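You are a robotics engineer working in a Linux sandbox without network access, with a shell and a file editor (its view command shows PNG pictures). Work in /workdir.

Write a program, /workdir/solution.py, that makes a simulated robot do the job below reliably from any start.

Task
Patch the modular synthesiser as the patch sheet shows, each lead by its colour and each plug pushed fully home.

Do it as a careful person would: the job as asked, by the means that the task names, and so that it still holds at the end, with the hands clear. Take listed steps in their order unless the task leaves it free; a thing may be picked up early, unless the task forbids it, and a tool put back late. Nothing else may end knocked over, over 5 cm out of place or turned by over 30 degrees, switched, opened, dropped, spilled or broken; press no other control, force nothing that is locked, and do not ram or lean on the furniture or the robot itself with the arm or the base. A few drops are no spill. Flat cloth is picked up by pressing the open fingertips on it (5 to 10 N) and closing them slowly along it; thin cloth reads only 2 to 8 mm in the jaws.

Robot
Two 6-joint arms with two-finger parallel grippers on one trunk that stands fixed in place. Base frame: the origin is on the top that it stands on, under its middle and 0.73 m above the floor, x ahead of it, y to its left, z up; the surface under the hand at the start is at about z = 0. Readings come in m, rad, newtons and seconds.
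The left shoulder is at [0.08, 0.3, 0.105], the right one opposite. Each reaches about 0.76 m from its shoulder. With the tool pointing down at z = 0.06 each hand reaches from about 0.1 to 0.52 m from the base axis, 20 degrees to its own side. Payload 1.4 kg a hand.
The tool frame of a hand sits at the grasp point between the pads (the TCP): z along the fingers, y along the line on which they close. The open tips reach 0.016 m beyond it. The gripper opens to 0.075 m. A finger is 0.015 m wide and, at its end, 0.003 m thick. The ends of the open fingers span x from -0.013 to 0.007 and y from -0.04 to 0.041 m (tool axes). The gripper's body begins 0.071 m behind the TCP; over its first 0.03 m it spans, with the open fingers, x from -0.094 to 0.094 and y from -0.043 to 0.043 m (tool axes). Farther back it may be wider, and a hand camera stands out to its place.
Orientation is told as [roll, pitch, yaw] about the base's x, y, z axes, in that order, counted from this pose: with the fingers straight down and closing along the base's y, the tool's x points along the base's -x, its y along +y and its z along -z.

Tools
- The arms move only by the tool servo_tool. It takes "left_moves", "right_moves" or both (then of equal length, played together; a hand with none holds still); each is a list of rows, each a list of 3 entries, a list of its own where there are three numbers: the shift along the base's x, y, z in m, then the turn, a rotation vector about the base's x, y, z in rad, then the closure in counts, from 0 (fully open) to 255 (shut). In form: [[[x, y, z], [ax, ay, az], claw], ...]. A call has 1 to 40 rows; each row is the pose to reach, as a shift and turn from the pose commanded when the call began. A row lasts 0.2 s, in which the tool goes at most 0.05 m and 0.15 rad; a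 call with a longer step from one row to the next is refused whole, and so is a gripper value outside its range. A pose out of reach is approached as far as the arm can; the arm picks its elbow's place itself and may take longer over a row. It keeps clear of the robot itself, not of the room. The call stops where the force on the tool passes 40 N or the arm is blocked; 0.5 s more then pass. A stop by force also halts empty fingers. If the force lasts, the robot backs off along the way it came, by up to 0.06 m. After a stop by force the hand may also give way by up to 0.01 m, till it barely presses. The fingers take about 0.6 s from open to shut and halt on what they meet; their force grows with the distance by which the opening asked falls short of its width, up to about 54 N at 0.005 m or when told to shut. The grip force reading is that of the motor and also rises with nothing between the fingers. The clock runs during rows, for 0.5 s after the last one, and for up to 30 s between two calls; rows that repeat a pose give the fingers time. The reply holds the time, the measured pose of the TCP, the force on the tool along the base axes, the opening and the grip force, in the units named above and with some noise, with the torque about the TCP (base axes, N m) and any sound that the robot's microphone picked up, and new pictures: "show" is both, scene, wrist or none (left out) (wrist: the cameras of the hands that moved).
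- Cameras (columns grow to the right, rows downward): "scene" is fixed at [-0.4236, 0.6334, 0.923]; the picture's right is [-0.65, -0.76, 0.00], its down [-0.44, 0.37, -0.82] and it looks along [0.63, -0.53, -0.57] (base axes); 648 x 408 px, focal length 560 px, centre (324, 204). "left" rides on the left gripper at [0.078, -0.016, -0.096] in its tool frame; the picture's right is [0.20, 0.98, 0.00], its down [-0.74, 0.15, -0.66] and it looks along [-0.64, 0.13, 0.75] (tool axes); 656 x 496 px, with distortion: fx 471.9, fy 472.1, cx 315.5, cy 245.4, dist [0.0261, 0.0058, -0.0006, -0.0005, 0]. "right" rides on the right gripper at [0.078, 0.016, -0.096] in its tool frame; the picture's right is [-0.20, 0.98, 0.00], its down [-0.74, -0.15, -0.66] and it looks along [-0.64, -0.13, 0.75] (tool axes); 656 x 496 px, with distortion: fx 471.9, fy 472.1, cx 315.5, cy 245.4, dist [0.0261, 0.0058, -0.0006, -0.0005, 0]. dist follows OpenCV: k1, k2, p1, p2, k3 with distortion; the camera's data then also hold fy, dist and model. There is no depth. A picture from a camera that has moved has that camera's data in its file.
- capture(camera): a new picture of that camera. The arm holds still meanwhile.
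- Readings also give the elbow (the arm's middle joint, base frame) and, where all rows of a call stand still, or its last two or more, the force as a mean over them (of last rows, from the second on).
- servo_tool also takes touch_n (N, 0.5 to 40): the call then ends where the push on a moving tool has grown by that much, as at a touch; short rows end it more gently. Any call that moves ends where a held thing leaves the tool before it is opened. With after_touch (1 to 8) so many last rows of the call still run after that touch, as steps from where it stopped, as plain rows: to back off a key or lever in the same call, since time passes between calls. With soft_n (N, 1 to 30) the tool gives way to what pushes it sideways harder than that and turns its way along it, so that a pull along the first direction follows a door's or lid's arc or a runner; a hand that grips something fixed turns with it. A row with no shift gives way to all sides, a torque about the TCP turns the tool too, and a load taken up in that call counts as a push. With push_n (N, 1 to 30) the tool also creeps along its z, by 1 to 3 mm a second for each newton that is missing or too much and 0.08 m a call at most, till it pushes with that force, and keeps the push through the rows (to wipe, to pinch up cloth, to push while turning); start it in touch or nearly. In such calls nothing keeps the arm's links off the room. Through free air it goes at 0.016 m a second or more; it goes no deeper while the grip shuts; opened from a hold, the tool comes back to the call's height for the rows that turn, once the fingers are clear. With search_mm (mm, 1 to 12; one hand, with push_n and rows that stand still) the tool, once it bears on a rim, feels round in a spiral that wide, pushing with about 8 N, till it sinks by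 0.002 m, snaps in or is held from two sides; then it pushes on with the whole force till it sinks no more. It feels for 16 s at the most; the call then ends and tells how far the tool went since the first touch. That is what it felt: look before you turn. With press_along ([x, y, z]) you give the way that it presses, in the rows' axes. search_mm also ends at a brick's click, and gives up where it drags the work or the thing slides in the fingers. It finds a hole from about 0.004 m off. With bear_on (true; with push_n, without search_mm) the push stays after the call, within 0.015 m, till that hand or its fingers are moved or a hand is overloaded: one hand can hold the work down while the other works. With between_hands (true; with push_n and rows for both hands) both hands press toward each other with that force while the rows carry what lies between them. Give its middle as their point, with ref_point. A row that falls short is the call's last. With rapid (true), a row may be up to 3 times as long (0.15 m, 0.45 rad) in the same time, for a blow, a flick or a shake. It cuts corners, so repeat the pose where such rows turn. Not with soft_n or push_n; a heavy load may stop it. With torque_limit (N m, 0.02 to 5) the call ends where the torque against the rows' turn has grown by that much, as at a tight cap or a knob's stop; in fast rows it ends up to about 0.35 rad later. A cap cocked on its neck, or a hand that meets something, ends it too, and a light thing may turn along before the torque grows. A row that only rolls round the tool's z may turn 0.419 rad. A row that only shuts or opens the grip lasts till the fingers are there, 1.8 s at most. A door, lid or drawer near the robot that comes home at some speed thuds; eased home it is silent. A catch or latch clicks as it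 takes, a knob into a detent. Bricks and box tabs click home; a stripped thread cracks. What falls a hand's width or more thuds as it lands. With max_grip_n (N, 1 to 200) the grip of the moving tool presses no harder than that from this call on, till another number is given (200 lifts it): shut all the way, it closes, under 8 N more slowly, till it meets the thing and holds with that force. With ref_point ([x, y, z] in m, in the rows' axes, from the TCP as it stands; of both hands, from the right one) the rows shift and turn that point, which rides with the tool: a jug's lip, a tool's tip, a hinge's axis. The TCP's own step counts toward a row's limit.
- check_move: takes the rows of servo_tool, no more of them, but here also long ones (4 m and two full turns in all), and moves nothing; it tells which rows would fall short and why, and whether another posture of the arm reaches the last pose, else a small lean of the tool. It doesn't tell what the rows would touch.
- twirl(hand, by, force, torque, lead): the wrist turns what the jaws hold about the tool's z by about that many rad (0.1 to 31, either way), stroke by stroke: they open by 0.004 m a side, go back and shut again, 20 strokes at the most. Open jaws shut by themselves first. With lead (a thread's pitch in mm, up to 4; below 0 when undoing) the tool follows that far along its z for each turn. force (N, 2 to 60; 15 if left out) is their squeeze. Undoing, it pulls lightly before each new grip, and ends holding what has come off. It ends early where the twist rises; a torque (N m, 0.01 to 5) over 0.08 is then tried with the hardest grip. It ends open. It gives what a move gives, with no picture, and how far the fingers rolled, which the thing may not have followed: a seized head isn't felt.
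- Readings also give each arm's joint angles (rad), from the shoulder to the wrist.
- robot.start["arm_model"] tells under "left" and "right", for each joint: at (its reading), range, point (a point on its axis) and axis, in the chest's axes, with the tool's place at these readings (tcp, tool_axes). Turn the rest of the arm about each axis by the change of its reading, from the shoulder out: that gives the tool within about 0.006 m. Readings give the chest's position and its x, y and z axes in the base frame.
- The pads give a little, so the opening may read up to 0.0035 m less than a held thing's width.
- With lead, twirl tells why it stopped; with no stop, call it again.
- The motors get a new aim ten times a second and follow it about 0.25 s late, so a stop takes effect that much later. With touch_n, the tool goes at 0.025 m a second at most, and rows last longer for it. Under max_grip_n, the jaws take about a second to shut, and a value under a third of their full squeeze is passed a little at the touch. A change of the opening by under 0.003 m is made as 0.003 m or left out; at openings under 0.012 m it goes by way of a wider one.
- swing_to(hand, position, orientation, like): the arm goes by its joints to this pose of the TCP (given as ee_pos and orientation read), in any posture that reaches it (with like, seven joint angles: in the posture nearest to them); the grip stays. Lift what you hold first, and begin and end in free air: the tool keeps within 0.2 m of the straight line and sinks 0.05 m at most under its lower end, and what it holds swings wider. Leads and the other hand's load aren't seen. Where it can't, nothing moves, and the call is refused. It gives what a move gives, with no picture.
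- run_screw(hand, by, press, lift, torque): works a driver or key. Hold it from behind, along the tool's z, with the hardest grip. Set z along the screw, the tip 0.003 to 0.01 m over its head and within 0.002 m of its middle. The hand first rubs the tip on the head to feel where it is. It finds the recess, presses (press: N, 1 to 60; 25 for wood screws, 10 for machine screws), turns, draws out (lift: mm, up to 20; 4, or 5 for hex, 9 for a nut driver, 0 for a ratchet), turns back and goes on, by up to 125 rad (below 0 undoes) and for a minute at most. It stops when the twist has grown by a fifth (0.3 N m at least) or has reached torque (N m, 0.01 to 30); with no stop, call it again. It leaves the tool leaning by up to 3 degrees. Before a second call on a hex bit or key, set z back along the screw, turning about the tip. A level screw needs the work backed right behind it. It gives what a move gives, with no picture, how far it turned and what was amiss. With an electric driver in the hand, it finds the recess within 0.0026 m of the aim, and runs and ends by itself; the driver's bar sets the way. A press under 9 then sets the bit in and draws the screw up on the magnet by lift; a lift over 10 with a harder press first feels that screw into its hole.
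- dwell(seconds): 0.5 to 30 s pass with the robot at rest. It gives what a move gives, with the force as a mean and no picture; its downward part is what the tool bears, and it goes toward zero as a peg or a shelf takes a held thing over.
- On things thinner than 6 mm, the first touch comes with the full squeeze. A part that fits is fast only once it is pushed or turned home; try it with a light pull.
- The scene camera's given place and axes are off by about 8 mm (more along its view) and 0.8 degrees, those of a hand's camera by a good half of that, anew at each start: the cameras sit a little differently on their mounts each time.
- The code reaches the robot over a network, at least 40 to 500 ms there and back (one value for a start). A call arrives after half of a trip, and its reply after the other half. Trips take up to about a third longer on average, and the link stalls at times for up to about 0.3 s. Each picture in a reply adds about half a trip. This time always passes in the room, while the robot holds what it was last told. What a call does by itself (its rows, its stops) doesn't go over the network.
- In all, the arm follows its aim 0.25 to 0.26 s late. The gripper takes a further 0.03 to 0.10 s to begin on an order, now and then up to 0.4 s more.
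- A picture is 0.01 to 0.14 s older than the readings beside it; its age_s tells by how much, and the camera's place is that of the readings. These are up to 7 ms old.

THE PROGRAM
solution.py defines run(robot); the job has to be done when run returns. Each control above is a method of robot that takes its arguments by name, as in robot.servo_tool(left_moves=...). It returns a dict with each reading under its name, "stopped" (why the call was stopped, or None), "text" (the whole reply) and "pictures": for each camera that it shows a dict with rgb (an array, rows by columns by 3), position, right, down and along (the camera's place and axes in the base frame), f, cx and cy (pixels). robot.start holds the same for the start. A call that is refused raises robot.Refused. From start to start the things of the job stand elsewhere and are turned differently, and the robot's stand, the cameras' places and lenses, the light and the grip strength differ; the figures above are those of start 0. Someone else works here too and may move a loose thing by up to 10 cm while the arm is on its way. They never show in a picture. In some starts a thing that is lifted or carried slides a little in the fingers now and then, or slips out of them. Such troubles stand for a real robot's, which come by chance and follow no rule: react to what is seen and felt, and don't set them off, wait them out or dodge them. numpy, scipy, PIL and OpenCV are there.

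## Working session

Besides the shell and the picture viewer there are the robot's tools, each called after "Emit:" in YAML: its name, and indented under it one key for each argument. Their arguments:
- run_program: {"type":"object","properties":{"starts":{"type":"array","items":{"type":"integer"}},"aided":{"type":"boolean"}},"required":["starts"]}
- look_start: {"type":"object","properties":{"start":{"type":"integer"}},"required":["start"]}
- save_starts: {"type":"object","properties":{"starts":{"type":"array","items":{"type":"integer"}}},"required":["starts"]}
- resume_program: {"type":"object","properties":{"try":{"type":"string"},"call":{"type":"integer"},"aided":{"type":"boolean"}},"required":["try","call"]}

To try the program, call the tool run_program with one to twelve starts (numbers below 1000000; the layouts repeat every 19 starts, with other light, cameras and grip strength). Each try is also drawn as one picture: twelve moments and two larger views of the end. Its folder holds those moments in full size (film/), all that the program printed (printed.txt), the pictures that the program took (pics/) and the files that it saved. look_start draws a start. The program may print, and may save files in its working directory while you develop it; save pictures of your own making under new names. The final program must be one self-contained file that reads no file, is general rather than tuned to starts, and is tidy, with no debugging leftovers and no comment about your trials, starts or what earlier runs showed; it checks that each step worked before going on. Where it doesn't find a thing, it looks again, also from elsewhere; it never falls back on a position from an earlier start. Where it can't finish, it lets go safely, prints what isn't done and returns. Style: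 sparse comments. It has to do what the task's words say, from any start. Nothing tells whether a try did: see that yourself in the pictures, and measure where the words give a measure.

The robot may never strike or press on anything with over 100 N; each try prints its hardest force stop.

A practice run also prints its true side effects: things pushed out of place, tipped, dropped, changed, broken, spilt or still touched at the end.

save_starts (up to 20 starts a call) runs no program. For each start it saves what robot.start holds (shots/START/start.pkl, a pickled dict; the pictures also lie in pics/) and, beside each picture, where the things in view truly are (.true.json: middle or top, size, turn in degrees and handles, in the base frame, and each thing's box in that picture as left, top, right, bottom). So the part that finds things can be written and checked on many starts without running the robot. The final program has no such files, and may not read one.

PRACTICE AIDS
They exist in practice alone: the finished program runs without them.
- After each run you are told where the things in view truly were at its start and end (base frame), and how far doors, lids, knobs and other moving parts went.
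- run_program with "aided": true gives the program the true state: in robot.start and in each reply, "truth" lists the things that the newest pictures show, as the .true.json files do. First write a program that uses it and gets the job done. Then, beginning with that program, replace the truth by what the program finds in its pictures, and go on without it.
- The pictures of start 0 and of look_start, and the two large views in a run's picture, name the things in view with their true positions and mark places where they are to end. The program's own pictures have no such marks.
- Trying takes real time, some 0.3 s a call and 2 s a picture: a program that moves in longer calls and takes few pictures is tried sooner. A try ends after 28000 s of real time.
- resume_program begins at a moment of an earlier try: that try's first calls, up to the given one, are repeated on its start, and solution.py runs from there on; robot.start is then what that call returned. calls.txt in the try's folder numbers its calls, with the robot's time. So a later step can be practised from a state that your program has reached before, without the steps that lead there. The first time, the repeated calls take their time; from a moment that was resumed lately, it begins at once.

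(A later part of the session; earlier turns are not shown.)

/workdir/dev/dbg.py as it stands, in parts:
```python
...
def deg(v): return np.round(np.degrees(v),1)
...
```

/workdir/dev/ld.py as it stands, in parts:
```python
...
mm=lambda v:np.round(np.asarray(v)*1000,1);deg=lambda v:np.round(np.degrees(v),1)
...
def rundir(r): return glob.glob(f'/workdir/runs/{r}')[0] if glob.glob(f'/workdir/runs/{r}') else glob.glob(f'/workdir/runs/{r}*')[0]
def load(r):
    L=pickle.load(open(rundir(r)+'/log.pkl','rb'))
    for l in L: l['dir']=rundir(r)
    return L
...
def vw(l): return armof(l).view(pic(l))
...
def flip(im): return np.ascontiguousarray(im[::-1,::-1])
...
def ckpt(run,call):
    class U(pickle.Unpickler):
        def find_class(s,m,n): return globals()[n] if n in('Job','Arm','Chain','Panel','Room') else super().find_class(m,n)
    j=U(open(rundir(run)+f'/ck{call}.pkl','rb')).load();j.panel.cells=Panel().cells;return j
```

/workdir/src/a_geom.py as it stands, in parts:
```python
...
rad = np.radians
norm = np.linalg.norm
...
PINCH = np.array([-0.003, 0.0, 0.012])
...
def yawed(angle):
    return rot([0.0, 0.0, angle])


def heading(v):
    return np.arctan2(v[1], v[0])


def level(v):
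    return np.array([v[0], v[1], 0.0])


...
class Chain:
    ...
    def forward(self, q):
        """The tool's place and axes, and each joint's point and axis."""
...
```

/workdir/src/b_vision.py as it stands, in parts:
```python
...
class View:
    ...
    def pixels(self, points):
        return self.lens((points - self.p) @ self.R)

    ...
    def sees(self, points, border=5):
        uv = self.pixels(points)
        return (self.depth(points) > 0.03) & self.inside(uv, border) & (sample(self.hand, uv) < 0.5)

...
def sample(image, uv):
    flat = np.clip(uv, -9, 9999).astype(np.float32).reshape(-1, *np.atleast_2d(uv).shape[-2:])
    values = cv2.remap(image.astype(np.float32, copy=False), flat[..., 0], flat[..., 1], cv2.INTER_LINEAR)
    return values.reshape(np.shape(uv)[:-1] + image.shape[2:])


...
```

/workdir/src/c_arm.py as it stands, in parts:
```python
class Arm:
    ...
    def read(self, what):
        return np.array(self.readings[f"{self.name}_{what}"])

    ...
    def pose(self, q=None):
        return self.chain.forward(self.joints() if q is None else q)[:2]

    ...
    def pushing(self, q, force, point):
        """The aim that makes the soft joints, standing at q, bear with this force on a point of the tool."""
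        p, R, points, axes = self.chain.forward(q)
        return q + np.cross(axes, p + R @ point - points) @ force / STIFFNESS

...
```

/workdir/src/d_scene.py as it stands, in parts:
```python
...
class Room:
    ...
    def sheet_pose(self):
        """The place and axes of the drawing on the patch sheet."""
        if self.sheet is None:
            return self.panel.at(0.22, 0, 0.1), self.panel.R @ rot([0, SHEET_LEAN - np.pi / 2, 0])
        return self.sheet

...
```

View /workdir/pics/z.png

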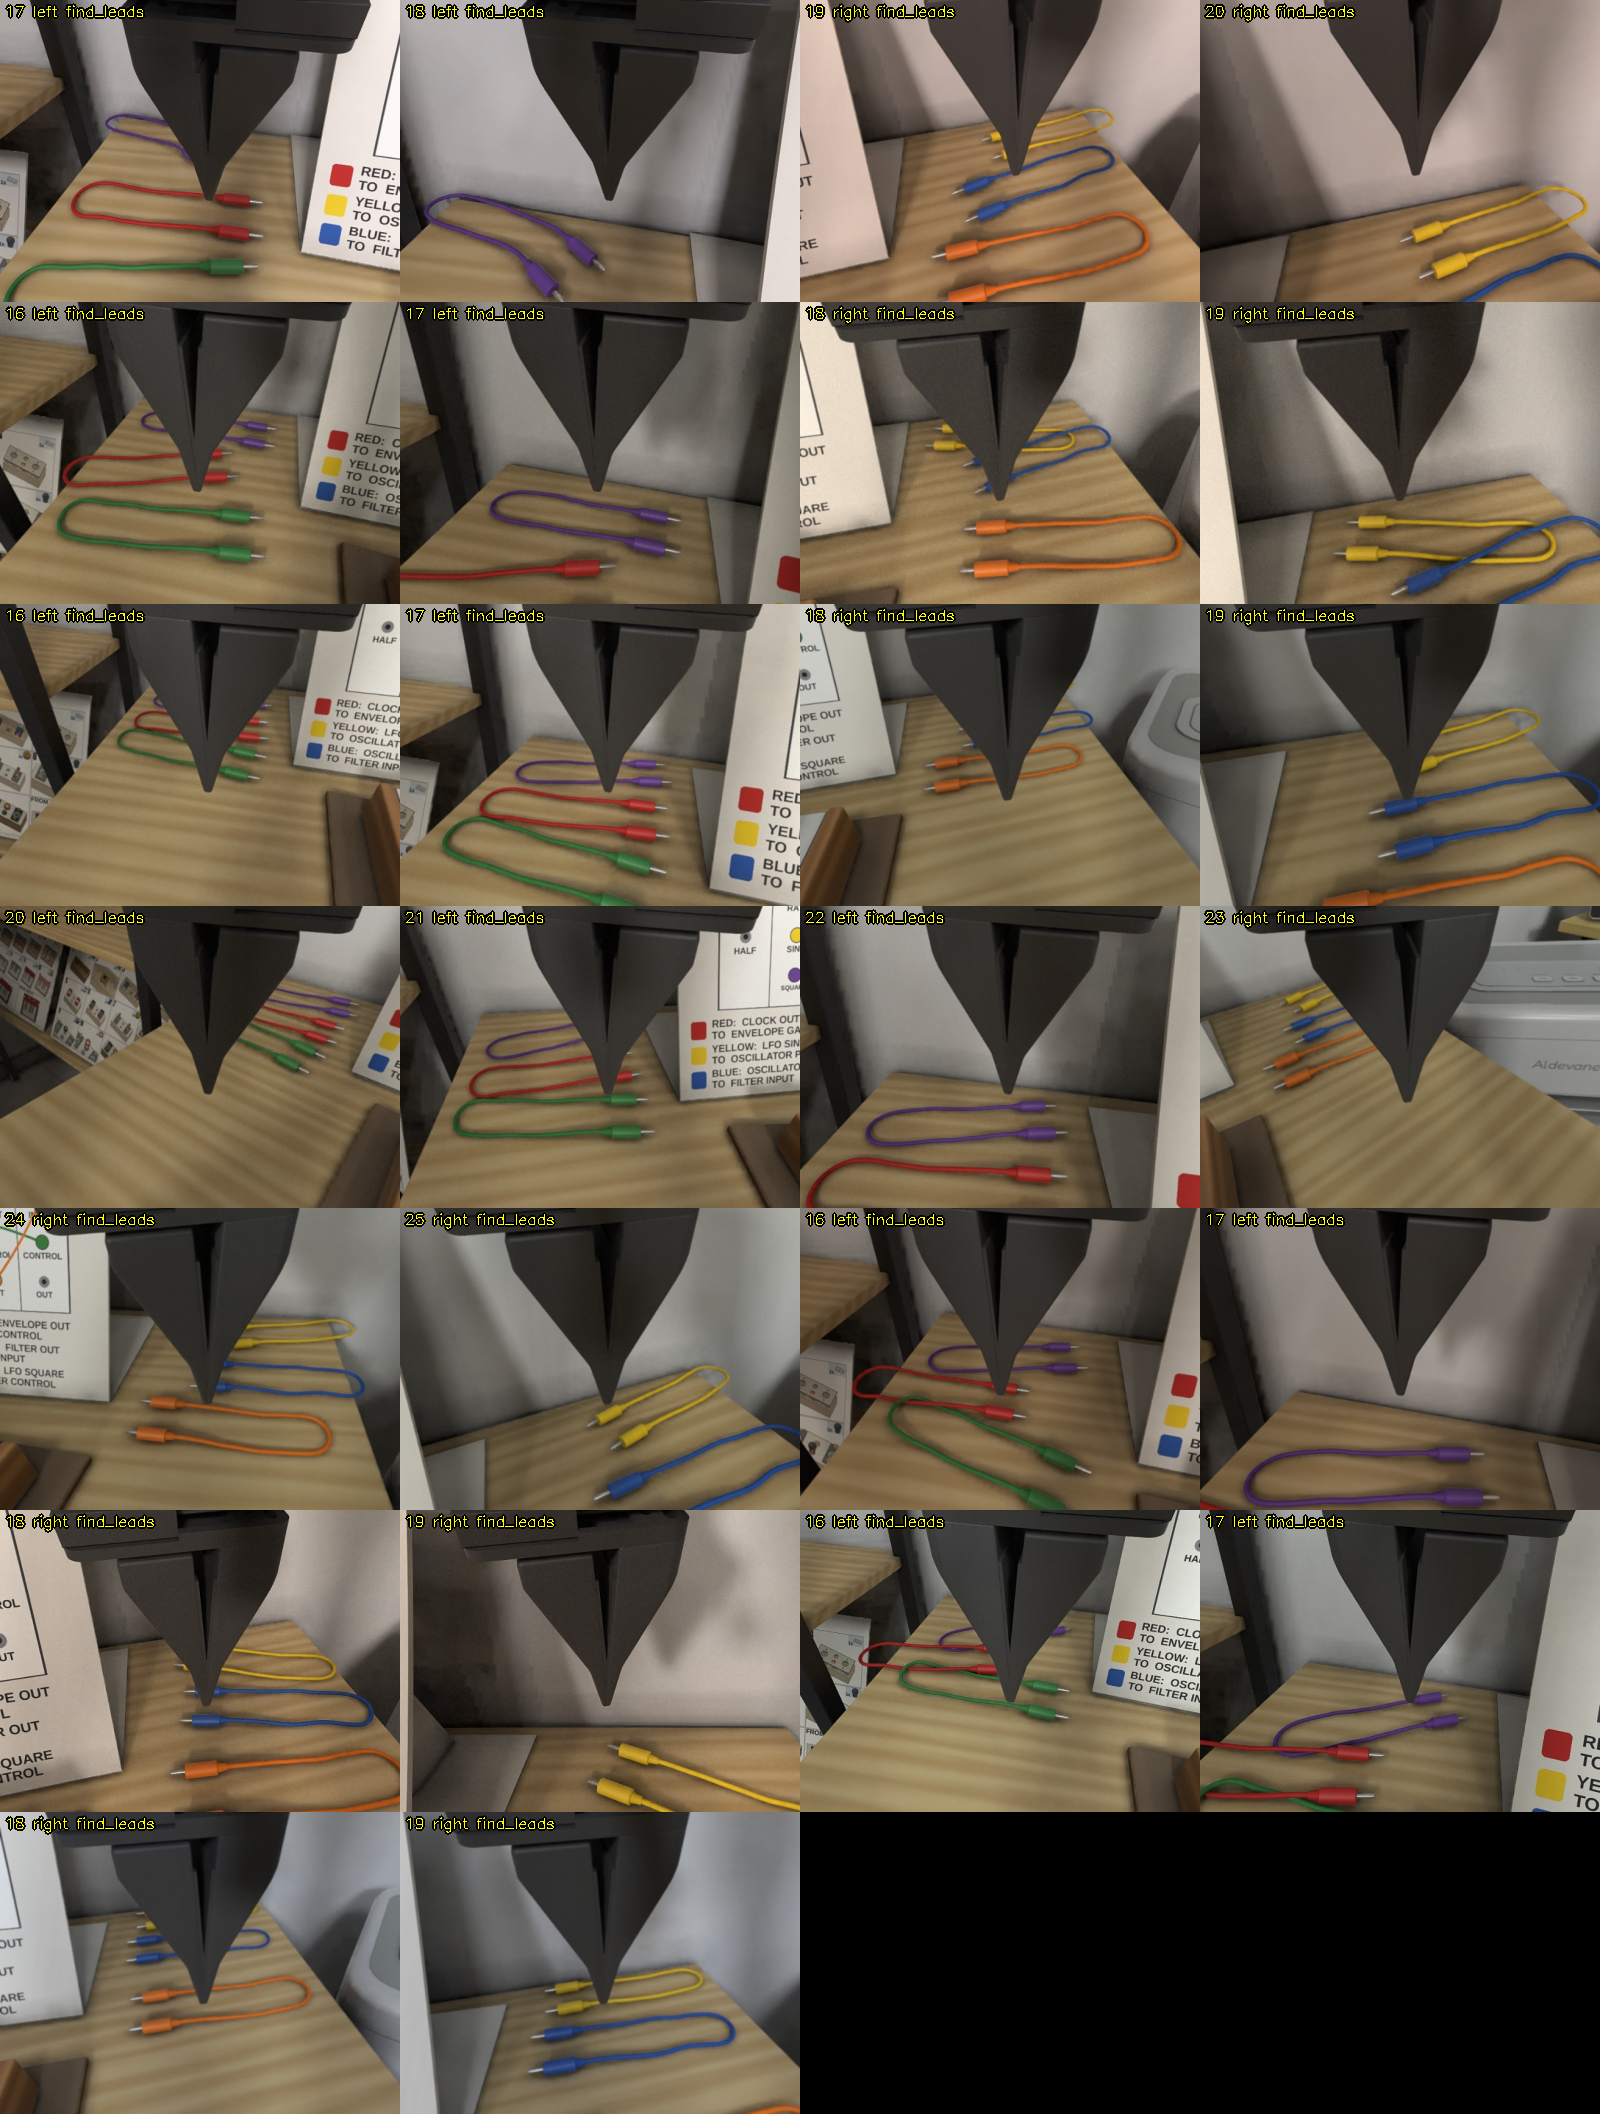

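```bash
cd /workdir; cp -r src /tmp/src_028; cat > dev/t47.py <<'E'
exec(open('/workdir/dev/ld.py').read())
def table(views,middle):
    x,y=np.mgrid[-0.15:0.25:0.003,-0.6:0.6:0.003]
    points=np.dstack([x,y,0*x])
    votes=np.sign(sum(v.sees(points+middle)*np.sign(sample(v.hsv[...,1],v.pixels(points+middle))-0.27) for v in views))*(abs(y)>0.22)
    edges=np.arange(-0.2,0.3,0.003),np.arange(0,0.6,0.003);fits=[]
    for yaw in rad(np.arange(-20,20,0.5)):
        u,v,_=(points[votes!=0]@yawed(yaw)).T
        sums=np.array([np.histogram2d(u,side*v,edges,weights=votes[votes!=0])[0].cumsum(0).cumsum(1) for side in(1,-1)])
        rear=sums.max(2).sum(0).argmax()
        fits.append((sums[:,rear].max(1).sum(),yaw,edges[0][rear+1],*edges[1][sums[:,rear].argmax(1)+1]))
    return max(fits),votes
ims=[]
for r in sorted(glob.glob('/workdir/runs/028*'))+sorted(glob.glob('/workdir/runs/024*')):
    r=r.split('/')[-1];L=load(r);c=min(int(re.findall(r'ck(\d+)',f)[0]) for f in glob.glob(rundir(r)+'/ck*'));j=ckpt(r,c)
    V=[vw(l) for l in L if l['tag']=='find_leads'];sp,sR=j.room.sheet_pose();t=time.time()
    (s,yaw,d,wl,wr),votes=table(V,level(sp))
    T=[t['centre'] for l in L if l['tag']=='find_leads' for t in l.get('truth') or [] if 'plug' in t['name']]
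    far=((np.array(T)-sp)@yawed(yaw))
    print(r,'yaw',deg(yaw),'sheet',deg(heading(sR[:,0])),'panel',deg(heading(j.panel.R[:,0])),mm((j.panel.p-sp)@yawed(yaw))[:2],'rear',mm(d),'l r',mm(wl),mm(wr),'far plugs',mm(far[far[:,1]>0,0].max()),mm(far[far[:,1]<0,0].max()),'sheet at',mm(sp))
    im=np.dstack([(votes*100+128).astype(np.uint8)]*3)
    P=np.array([[-0.2,wl,0],[d,wl,0],[d,-wr,0],[-0.2,-wr,0]])@yawed(yaw).T
    cv2.polylines(im,[np.c_[(P[:,1]+0.6)/0.003,(P[:,0]+0.15)/0.003].round().astype(np.int32)],False,(0,0,255));ims.append(flip(im))
while len(ims)%3: ims.append(ims[0]*0)
cv2.imwrite('/workdir/pics/z.png',np.vstack([np.hstack(ims[i:i+3]) for i in range(0,len(ims),3)]))
E
python3 dev/t47.py
```

```text
028_start21 yaw 1.5 sheet 0.2 panel -1.9 [-282.3   -3.3] rear 91.0 l r 456.0 471.0 far plugs -38.5 38.4 sheet at [489.4 -11.1 156.9]
028_start22 yaw -2.0 sheet -1.6 panel -6.4 [-255.6  -17.6] rear 91.0 l r 453.0 477.0 far plugs -47.6 64.9 sheet at [537.3  71.8 158. ]
028_start25 yaw -1.5 sheet 0.1 panel -4.0 [-255.6  -22.6] rear 112.0 l r 456.0 474.0 far plugs 30.0 81.6 sheet at [611.9  23.6 159.5]
028_start28 yaw -0.5 sheet -0.4 panel 2.3 [-239.9   14.6] rear 124.0 l r 477.0 453.0 far plugs 78.7 108.1 sheet at [538.3   9.2 160.2]
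028_start30 yaw -1.5 sheet -0.8 panel -1.1 [-232.4   12.1] rear 109.0 l r 468.0 459.0 far plugs -48.7 71.2 sheet at [478.8  14.7 158.2]
028_start36 yaw 0.5 sheet -2.8 panel -1.2 [-266.5  -13.6] rear 109.0 l r 459.0 468.0 far plugs 75.3 96.3 sheet at [564.2  24.1 157.4]
024_start11 yaw -1.5 sheet -1.0 panel -1.2 [-233.2   12.6] rear 112.0 l r 468.0 459.0 far plugs 42.5 71.1 sheet at [478.9  13.6 158.2]
024_start17 yaw 0.0 sheet -2.5 panel -1.4 [-266.2  -16.6] rear 109.0 l r 459.0 468.0 far plugs 36.0 98.0 sheet at [565.   24.2 159.3]
024_start2 yaw 1.5 sheet 0.3 panel -2.3 [-282.    -3.5] rear 94.0 l r 459.0 471.0 far plugs -37.7 39.3 sheet at [488.6 -11.7 158.9]
024_start3 yaw -2.0 sheet -1.3 panel -6.7 [-255.2  -19.4] rear 94.0 l r 456.0 480.0 far plugs 32.1 63.8 sheet at [538.5  73.1 160.1]
024_start6 yaw -1.5 sheet 0.2 panel -4.4 [-254.5  -22. ] rear 112.0 l r 456.0 474.0 far plugs 30.9 82.6 sheet at [610.9  21.6 160.5]
024_start9 yaw -1.0 sheet -0.1 panel 2.5 [-240.5   11.2] rear 127.0 l r 474.0 453.0 far plugs 14.8 111.3 sheet at [537.4  11.3 160.1]
```

View /workdir/pics/z.png

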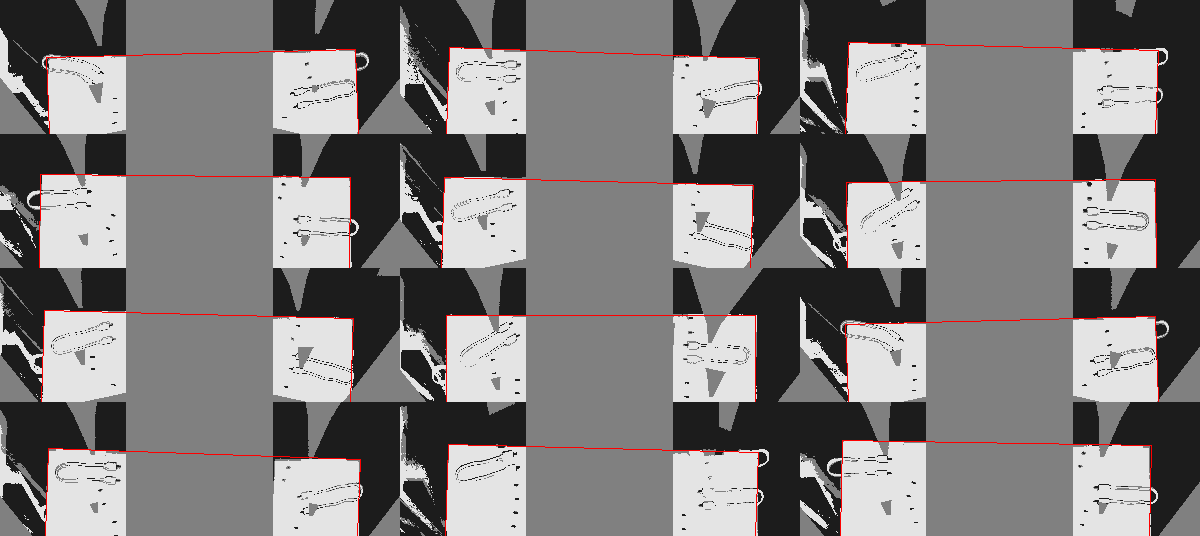

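```bash
cd /workdir; cat > dev/t48.py <<'E'
exec(open('/workdir/dev/ld.py').read())
E=[]
for r in sorted(glob.glob('/workdir/runs/028*')):
    r=r.split('/')[-1];c=min(int(re.findall(r'ck(\d+)',f)[0]) for f in glob.glob(rundir(r)+'/ck*'));j=ckpt(r,c)
    M=pickle.load(open(rundir(r)+'/mov.pkl','rb'));N=open(rundir(r)+'/notes.txt').read().split('\n')
    for m in M:
        a=j.arms[m['arm']=='right'];felt=a.pushing(m['q'],-m['F'],PINCH)
        ls=[l for l in N if f" c{m['call']} " in l]
        if m['ok']: E.append((norm(a.pose(m['a'])[0]-a.pose(felt)[0]),norm(a.pose(m['a'])[0]-a.pose(m['q'])[0]),norm(m['F'])))
        else:
            d=rad([float(x) for x in re.findall(r'-?\d+\.?\d*',[l for l in ls if 'RESYNC' in l][0].split('RESYNC')[1])[:6]])
            why=' '.join(re.findall(r'blocked|out of reach|left the tool|force on',' '.join(ls)))
            if why in('','out of reach'): print(r[9:],m['call'],m['by'],m['by2'],why,deg(d)[:3],mm(a.pose(felt+d)[0]-a.pose(felt)[0]).round(),m['F'],mm(a.pose(m['q'])[0]).round())
E=np.array(E)
for lo,hi in((0,5),(5,10),(10,20),(20,60)):
    k=(E[:,2]>=lo)&(E[:,2]<hi);print(lo,k.sum(),mm(np.percentile(E[k,0],[50,95,99,100])),mm(np.percentile(E[k,1],[50,95,99,100])))
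E
python3 dev/t48.py; grep -h "out of reach" runs/028*/notes.txt | cut -c1-220 | head -4
```

```text
21 290 press insert out of reach [-0.5  0.4  1.2] [ 0. 20. -5.] [ 1.3  2.  22.3] [200. -52.  74.]
21 291 press insert out of reach [-0.3  1.4  1.3] [ -4.  19. -11.] [ 0.9  1.5 22.5] [200. -52.  74.]
21 419 travel look_at out of reach [-66.9 -67.   93.5] [ -63. -515.  -32.] [-0.9 -2.1  0.6] [350. 150. 186.]
21 450 travel look_at  [-0.2 -1.4 -4.2] [51. 68. 42.] [7.3 9.3 2.6] [348. 146.  98.]
21 451 travel look_at  [-33.7   4.9  -0.2] [-36. -73. -30.] [1.9 0.7 2.7] [ 313. -313.  198.]
22 379 travel hover  [-0.5  0.4 -4.8] [50. -9. 27.] [7.9 0.2 0.3] [ 568. -226.   62.]
22 429 grip let_go out of reach [0.7 2.1 0.1] [ -5.  -2. -16.] [ 0.7 -0.8  0.2] [ 444. -161.   27.]
22 431 travel look_at  [-1.2  1.5 -7.3] [18. 23. 26.] [1.6 3.  1.8] [167. -17. 170.]
22 463 travel insert  [ 0.8  1.9 -4.4] [18. 58.  7.] [2.1 6.9 2. ] [292.  30. 124.]
22 522 travel hover  [-0.5  4.7 -7.7] [-1.  4. -8.] [-0.3  0.5  0.7] [610. 361.  80.]
25 219 let_go plug_in  [ 0.1 -2.9  4.3] [-0. -3.  7.] [ 0.5 -1.  -0.5] [ 324. -144.  166.]
25 427 travel look_at  [ 0.1  1.2 -6.9] [58.  3. 21.] [7.7 0.4 3.3] [ 562. -299.  117.]
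25 428 travel look_at  [ 5.1 -4.   5.3] [-30.  -7. -10.] [ 3.4 -0.3  3.6] [ 341. -309.  187.]
25 472 travel look_at out of reach [ 47.7 -63.9  74. ] [-386.  296.   47.] [ 0.7  0.1 -0.4] [ 638. -371.  144.]
25 473 travel look_at  [-0.4 -2.8  5.4] [ 7.  8. -4.] [1.2 1.2 1.1] [269.  26. 189.]
25 480 bring pick  [  0.1   6.3 -10.5] [-11.   5. -18.] [-2.5  0.1 -0.2] [ 687. -321.   40.]
25 558 travel hover  [-0.4  2.  -5.1] [19.  6. 12.] [3.3 0.3 2.1] [642. 301.  74.]
30 511 travel hover out of reach [16.7 -5.2 -1.5] [23. -8. 16.] [ 0.1 -2.2 -1.2] [223. 245.  64.]
30 600 travel measure out of reach [-12.6   9.4 -10.9] [ 35. -35.  23.] [ 1.2 -0.7 -1.2] [204. 277.  76.]
30 865 travel look_at out of reach [ 6.2 -2.1  0.3] [ 15. -22.   5.] [-0.5 -1.6  1.5] [ 126. -419.   98.]
30 878 travel look_at out of reach [ 1.1 -0.3  1.2] [  4. -11.  -3.] [ 0.2 -1.6  2.2] [ 131. -440.  109.]
36 342 grip let_go out of reach [0.1 0.1 0.1] [  7. -10.  -3.] [1.1 0.2 1.1] [ 255. -307.   51.]
36 356 travel hover out of reach [ 54.2 -27.1  20.7] [ 12.  -6. -20.] [ 1.8 -1.2  1. ] [ 177. -332.   93.]
36 939 travel hover out of reach [ 66.9 -13.9  20.4] [ 10.  -3. -17.] [ 1.4 -1.2  0.4] [ 174. -329.   89.]
36 947 creep pick out of reach [-0.5  3.8  2.7] [ -1.   6. -22.] [-1.4  2.2  0.4] [ 174. -306.   29.]
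0 1958 [13.6 30.5 37.7 56. ] [ 3.8 18.1 26.1 52.1]
5 619 [35.6 60.9 71.2 78.1] [ 5.1 29.1 40.  59.4]
10 279 [ 15.3  87.6 100.4 104.5] [ 41.9  86.3 103.3 110. ]
20 30 [  9.5  76.8  94.4 100.8] [ 67.3 130.2 132.1 132.8]
[113 c290 t530] said  ["left hand out of reach, approached as far as the arm can: row 3 (row 3: the arm would meet the robot's body; short by 0.006 m and 0.017 rad)"]
[113 c291 t531] said  ["left hand out of reach, approached as far as the arm can: row 1 (row 1: the arm would meet the robot's body; short by 0.007 m and 0.017 rad)"]
[165 c419 t782] said  ["right hand out of reach, approached as far as the arm can: row 2 (row 2: the arm can't take that pose from this posture; short by 0.006 m and 0.0 rad)"]
[142 c429 t832] said  ["right hand out of reach, approached as far as the arm can: row 1 (row 1: the arm can't take that pose from this posture; short by 0.0 m and 0.052 rad)", ]
```

```bash
cd /workdir; cat > dev/t49.py <<'E'
exec(open('/workdir/dev/ld.py').read())
for r,cs in (('21',(419,)),('22',(429,)),('25',(472,)),('30',(511,600,865,878)),('36',(342,356,939,947))):
    r='028_start'+r;c=min(int(re.findall(r'ck(\d+)',f)[0]) for f in glob.glob(rundir(r)+'/ck*'));j=ckpt(r,c)
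    M=pickle.load(open(rundir(r)+'/mov.pkl','rb'));N=open(rundir(r)+'/notes.txt').read().split('\n')
    for m in M:
        if m['call'] in cs:
            a=j.arms[m['arm']=='right'];pts=a.chain.forward(m['q'])[2]
            ls=' '.join(l for l in N if f" c{m['call']} " in l)
            print(r[9:],m['call'],m['rows'],'q0',deg(m['q0']-a.offsets).round(),'q',deg(m['q']-a.offsets).round(),'wrist r',mm(norm(level(pts[4]-a.base))),re.findall(r"\(row.*?\)",ls)[0].replace("the arm can't take that pose from this posture",'cant'))
print(deg(a.chain.low),deg(a.chain.high))
E
python3 dev/t49.py
```

```text
21 419 22 q0 [ 54.  46.  45.  65.  79. -15.] q [ 54.  52.  17.  80.  79. -15.] wrist r 510.9 (row 2: cant; short by 0.006 m and 0.0 rad)
22 429 3 q0 [  26.    7.  150.  -34.   85. -106.] q [  26.    7.  150.  -34.   85. -106.] wrist r 286.9 (row 1: cant; short by 0.0 m and 0.052 rad)Traceback (most recent call last):
  File "/workdir/dev/t49.py", line 9, in <module>
    print(r[9:],m['call'],m['rows'],'q0',deg(m['q0']-a.offsets).round(),'q',deg(m['q']-a.offsets).round(),'wrist r',mm(norm(level(pts[4]-a.base))),re.findall(r"\(row.*?\)",ls)[0].replace("the arm can't take that pose from this posture",'cant'))
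                                                                                                                                                   ~~~~~~~~~~~~~~~~~~~~~~~~~~~~^^^
IndexError: list index out of range
```

```bash
cd /workdir; sed -i 's/re.findall(r"\\(row.\*?\\)",ls)\[0\]/re.findall(r"\\(row[^)]*",ls)[0][:110]/' dev/t49.py; python3 dev/t49.py
```

```text
21 419 22 q0 [ 54.  46.  45.  65.  79. -15.] q [ 54.  52.  17.  80.  79. -15.] wrist r 510.9 (row 2: cant; short by 0.006 m and 0.0 rad
22 429 3 q0 [  26.    7.  150.  -34.   85. -106.] q [  26.    7.  150.  -34.   85. -106.] wrist r 286.9 (row 1: cant; short by 0.0 m and 0.052 rad
25 472 17 q0 [   5.   62.   16.   79.  116. -109.] q [   5.   62.   16.   79.  116. -109.] wrist r 547.6 (row 1: cant; short by 0.028 m and 0.052 ra"] [158 c472 t870] RESYNC
30 511 22 q0 [ -2. -19. 137.  56.  74.  34.] q [  2. -20. 136.  60.  74.   2.] wrist r 225.6 (row 7: the arm would meet the robot's body; short by 0.005 m and 0.175 rad
30 600 26 q0 [  29.  -35.  145.   62.   92. -106.] q [ 18. -26. 136.  68.  92. -23.] wrist r 204.9 (row 14: the arm would meet the robot's body; short by 0.005 m and 0.175 rad
30 865 11 q0 [-76. -28. 132.  83.  61. -97.] q [-65. -36. 135.  70.  78. -32.] wrist r 174.0 (row 9: the arm would meet the robot's body; short by 0.004 m and 0.122 rad
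30 878 30 q0 [ 15.   9.  95.  71. 130.  84.] q [-66. -37. 133.  65.  81. -24.] wrist r 178.4 (row 30: the arm would meet the robot's body; short by 0.007 m and 0.017 rad
36 342 3 q0 [-19. -14. 135.  58.  84.  76.] q [-18. -14. 135.  58.  84.  76.] wrist r 238.1 (row 1: cant; short by 0.0 m and 0.052 rad
36 356 18 q0 [-16. -22. 129.  72.  88.  -0.] q [-10. -25. 131.  72.  90.  -8.] wrist r 201.9 (row 3: the arm would meet the robot's body; short by 0.005 m and 0.122 rad
36 939 20 q0 [-19. -22. 129.  72.  88.   6.] q [-10. -24. 132.  72.  91.   0.] wrist r 204.1 (row 3: the arm would meet the robot's body; short by 0.004 m and 0.07 rad
36 947 6 q0 [ 48. -25. 154.  62. 106. -58.] q [ 48. -25. 154.  62. 106. -58.] wrist r 163.0 (row 2: the arm would meet the robot's body; short by 0.005 m and 0.0 rad
[-148.  -88.    2.  -88.    2. -118.] [173. 118. 175.  84. 178. 118.]
```

```bash
cd /workdir; cat > dev/t50.py <<'E'
exec(open('/workdir/dev/ld.py').read())
for r in sorted(glob.glob('/workdir/runs/028*')):
    r=r.split('/')[-1];c=min(int(re.findall(r'ck(\d+)',f)[0]) for f in glob.glob(rundir(r)+'/ck*'));j=ckpt(r,c)
    M=pickle.load(open(rundir(r)+'/mov.pkl','rb'));N=open(rundir(r)+'/notes.txt').read().split('\n');out=[];el=[]
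    for m in M:
        a=j.arms[m['arm']=='right'];p,R=a.pose(m['q']);e=p+R@a.eye
        ls=' '.join(l for l in N if f" c{m['call']} " in l)
        d=norm(level(e-a.base))
        if d<0.1 and e[2]<0.22 or "robot's body" in ls: out.append((int(d*1e3),int(e[2]*1e3),'X' if "robot's body" in ls else ''))
        if m['by2']=='pick': el.append(deg(m['q'][2]))
    print(r,*sorted(out)[:12],'min elbow at pick',min(el))
E
python3 dev/t50.py
```

```text
028_start21 (50, 206, '') (52, 200, '') (56, 205, '') (63, 204, '') (70, 216, '') (73, 195, '') (73, 196, '') (74, 216, '') (75, 196, '') (76, 215, '') (77, 212, '') (79, 196, '') min elbow at pick 82.1
028_start22 (73, 205, '') min elbow at pick 27.3
028_start25 (90, 218, '') (93, 217, '') min elbow at pick 15.6
028_start28 min elbow at pick 40.2
028_start30 (59, 211, '') (60, 175, 'X') (61, 170, '') (61, 172, 'X') (74, 160, 'X') (82, 143, 'X') (84, 183, '') (90, 181, '') (96, 207, '') min elbow at pick 57.4
028_start36 (40, 189, 'X') (41, 186, 'X') (54, 192, '') (59, 193, '') (60, 201, '') (78, 213, '') (110, 191, 'X') (121, 148, 'X') min elbow at pick 31.7
```

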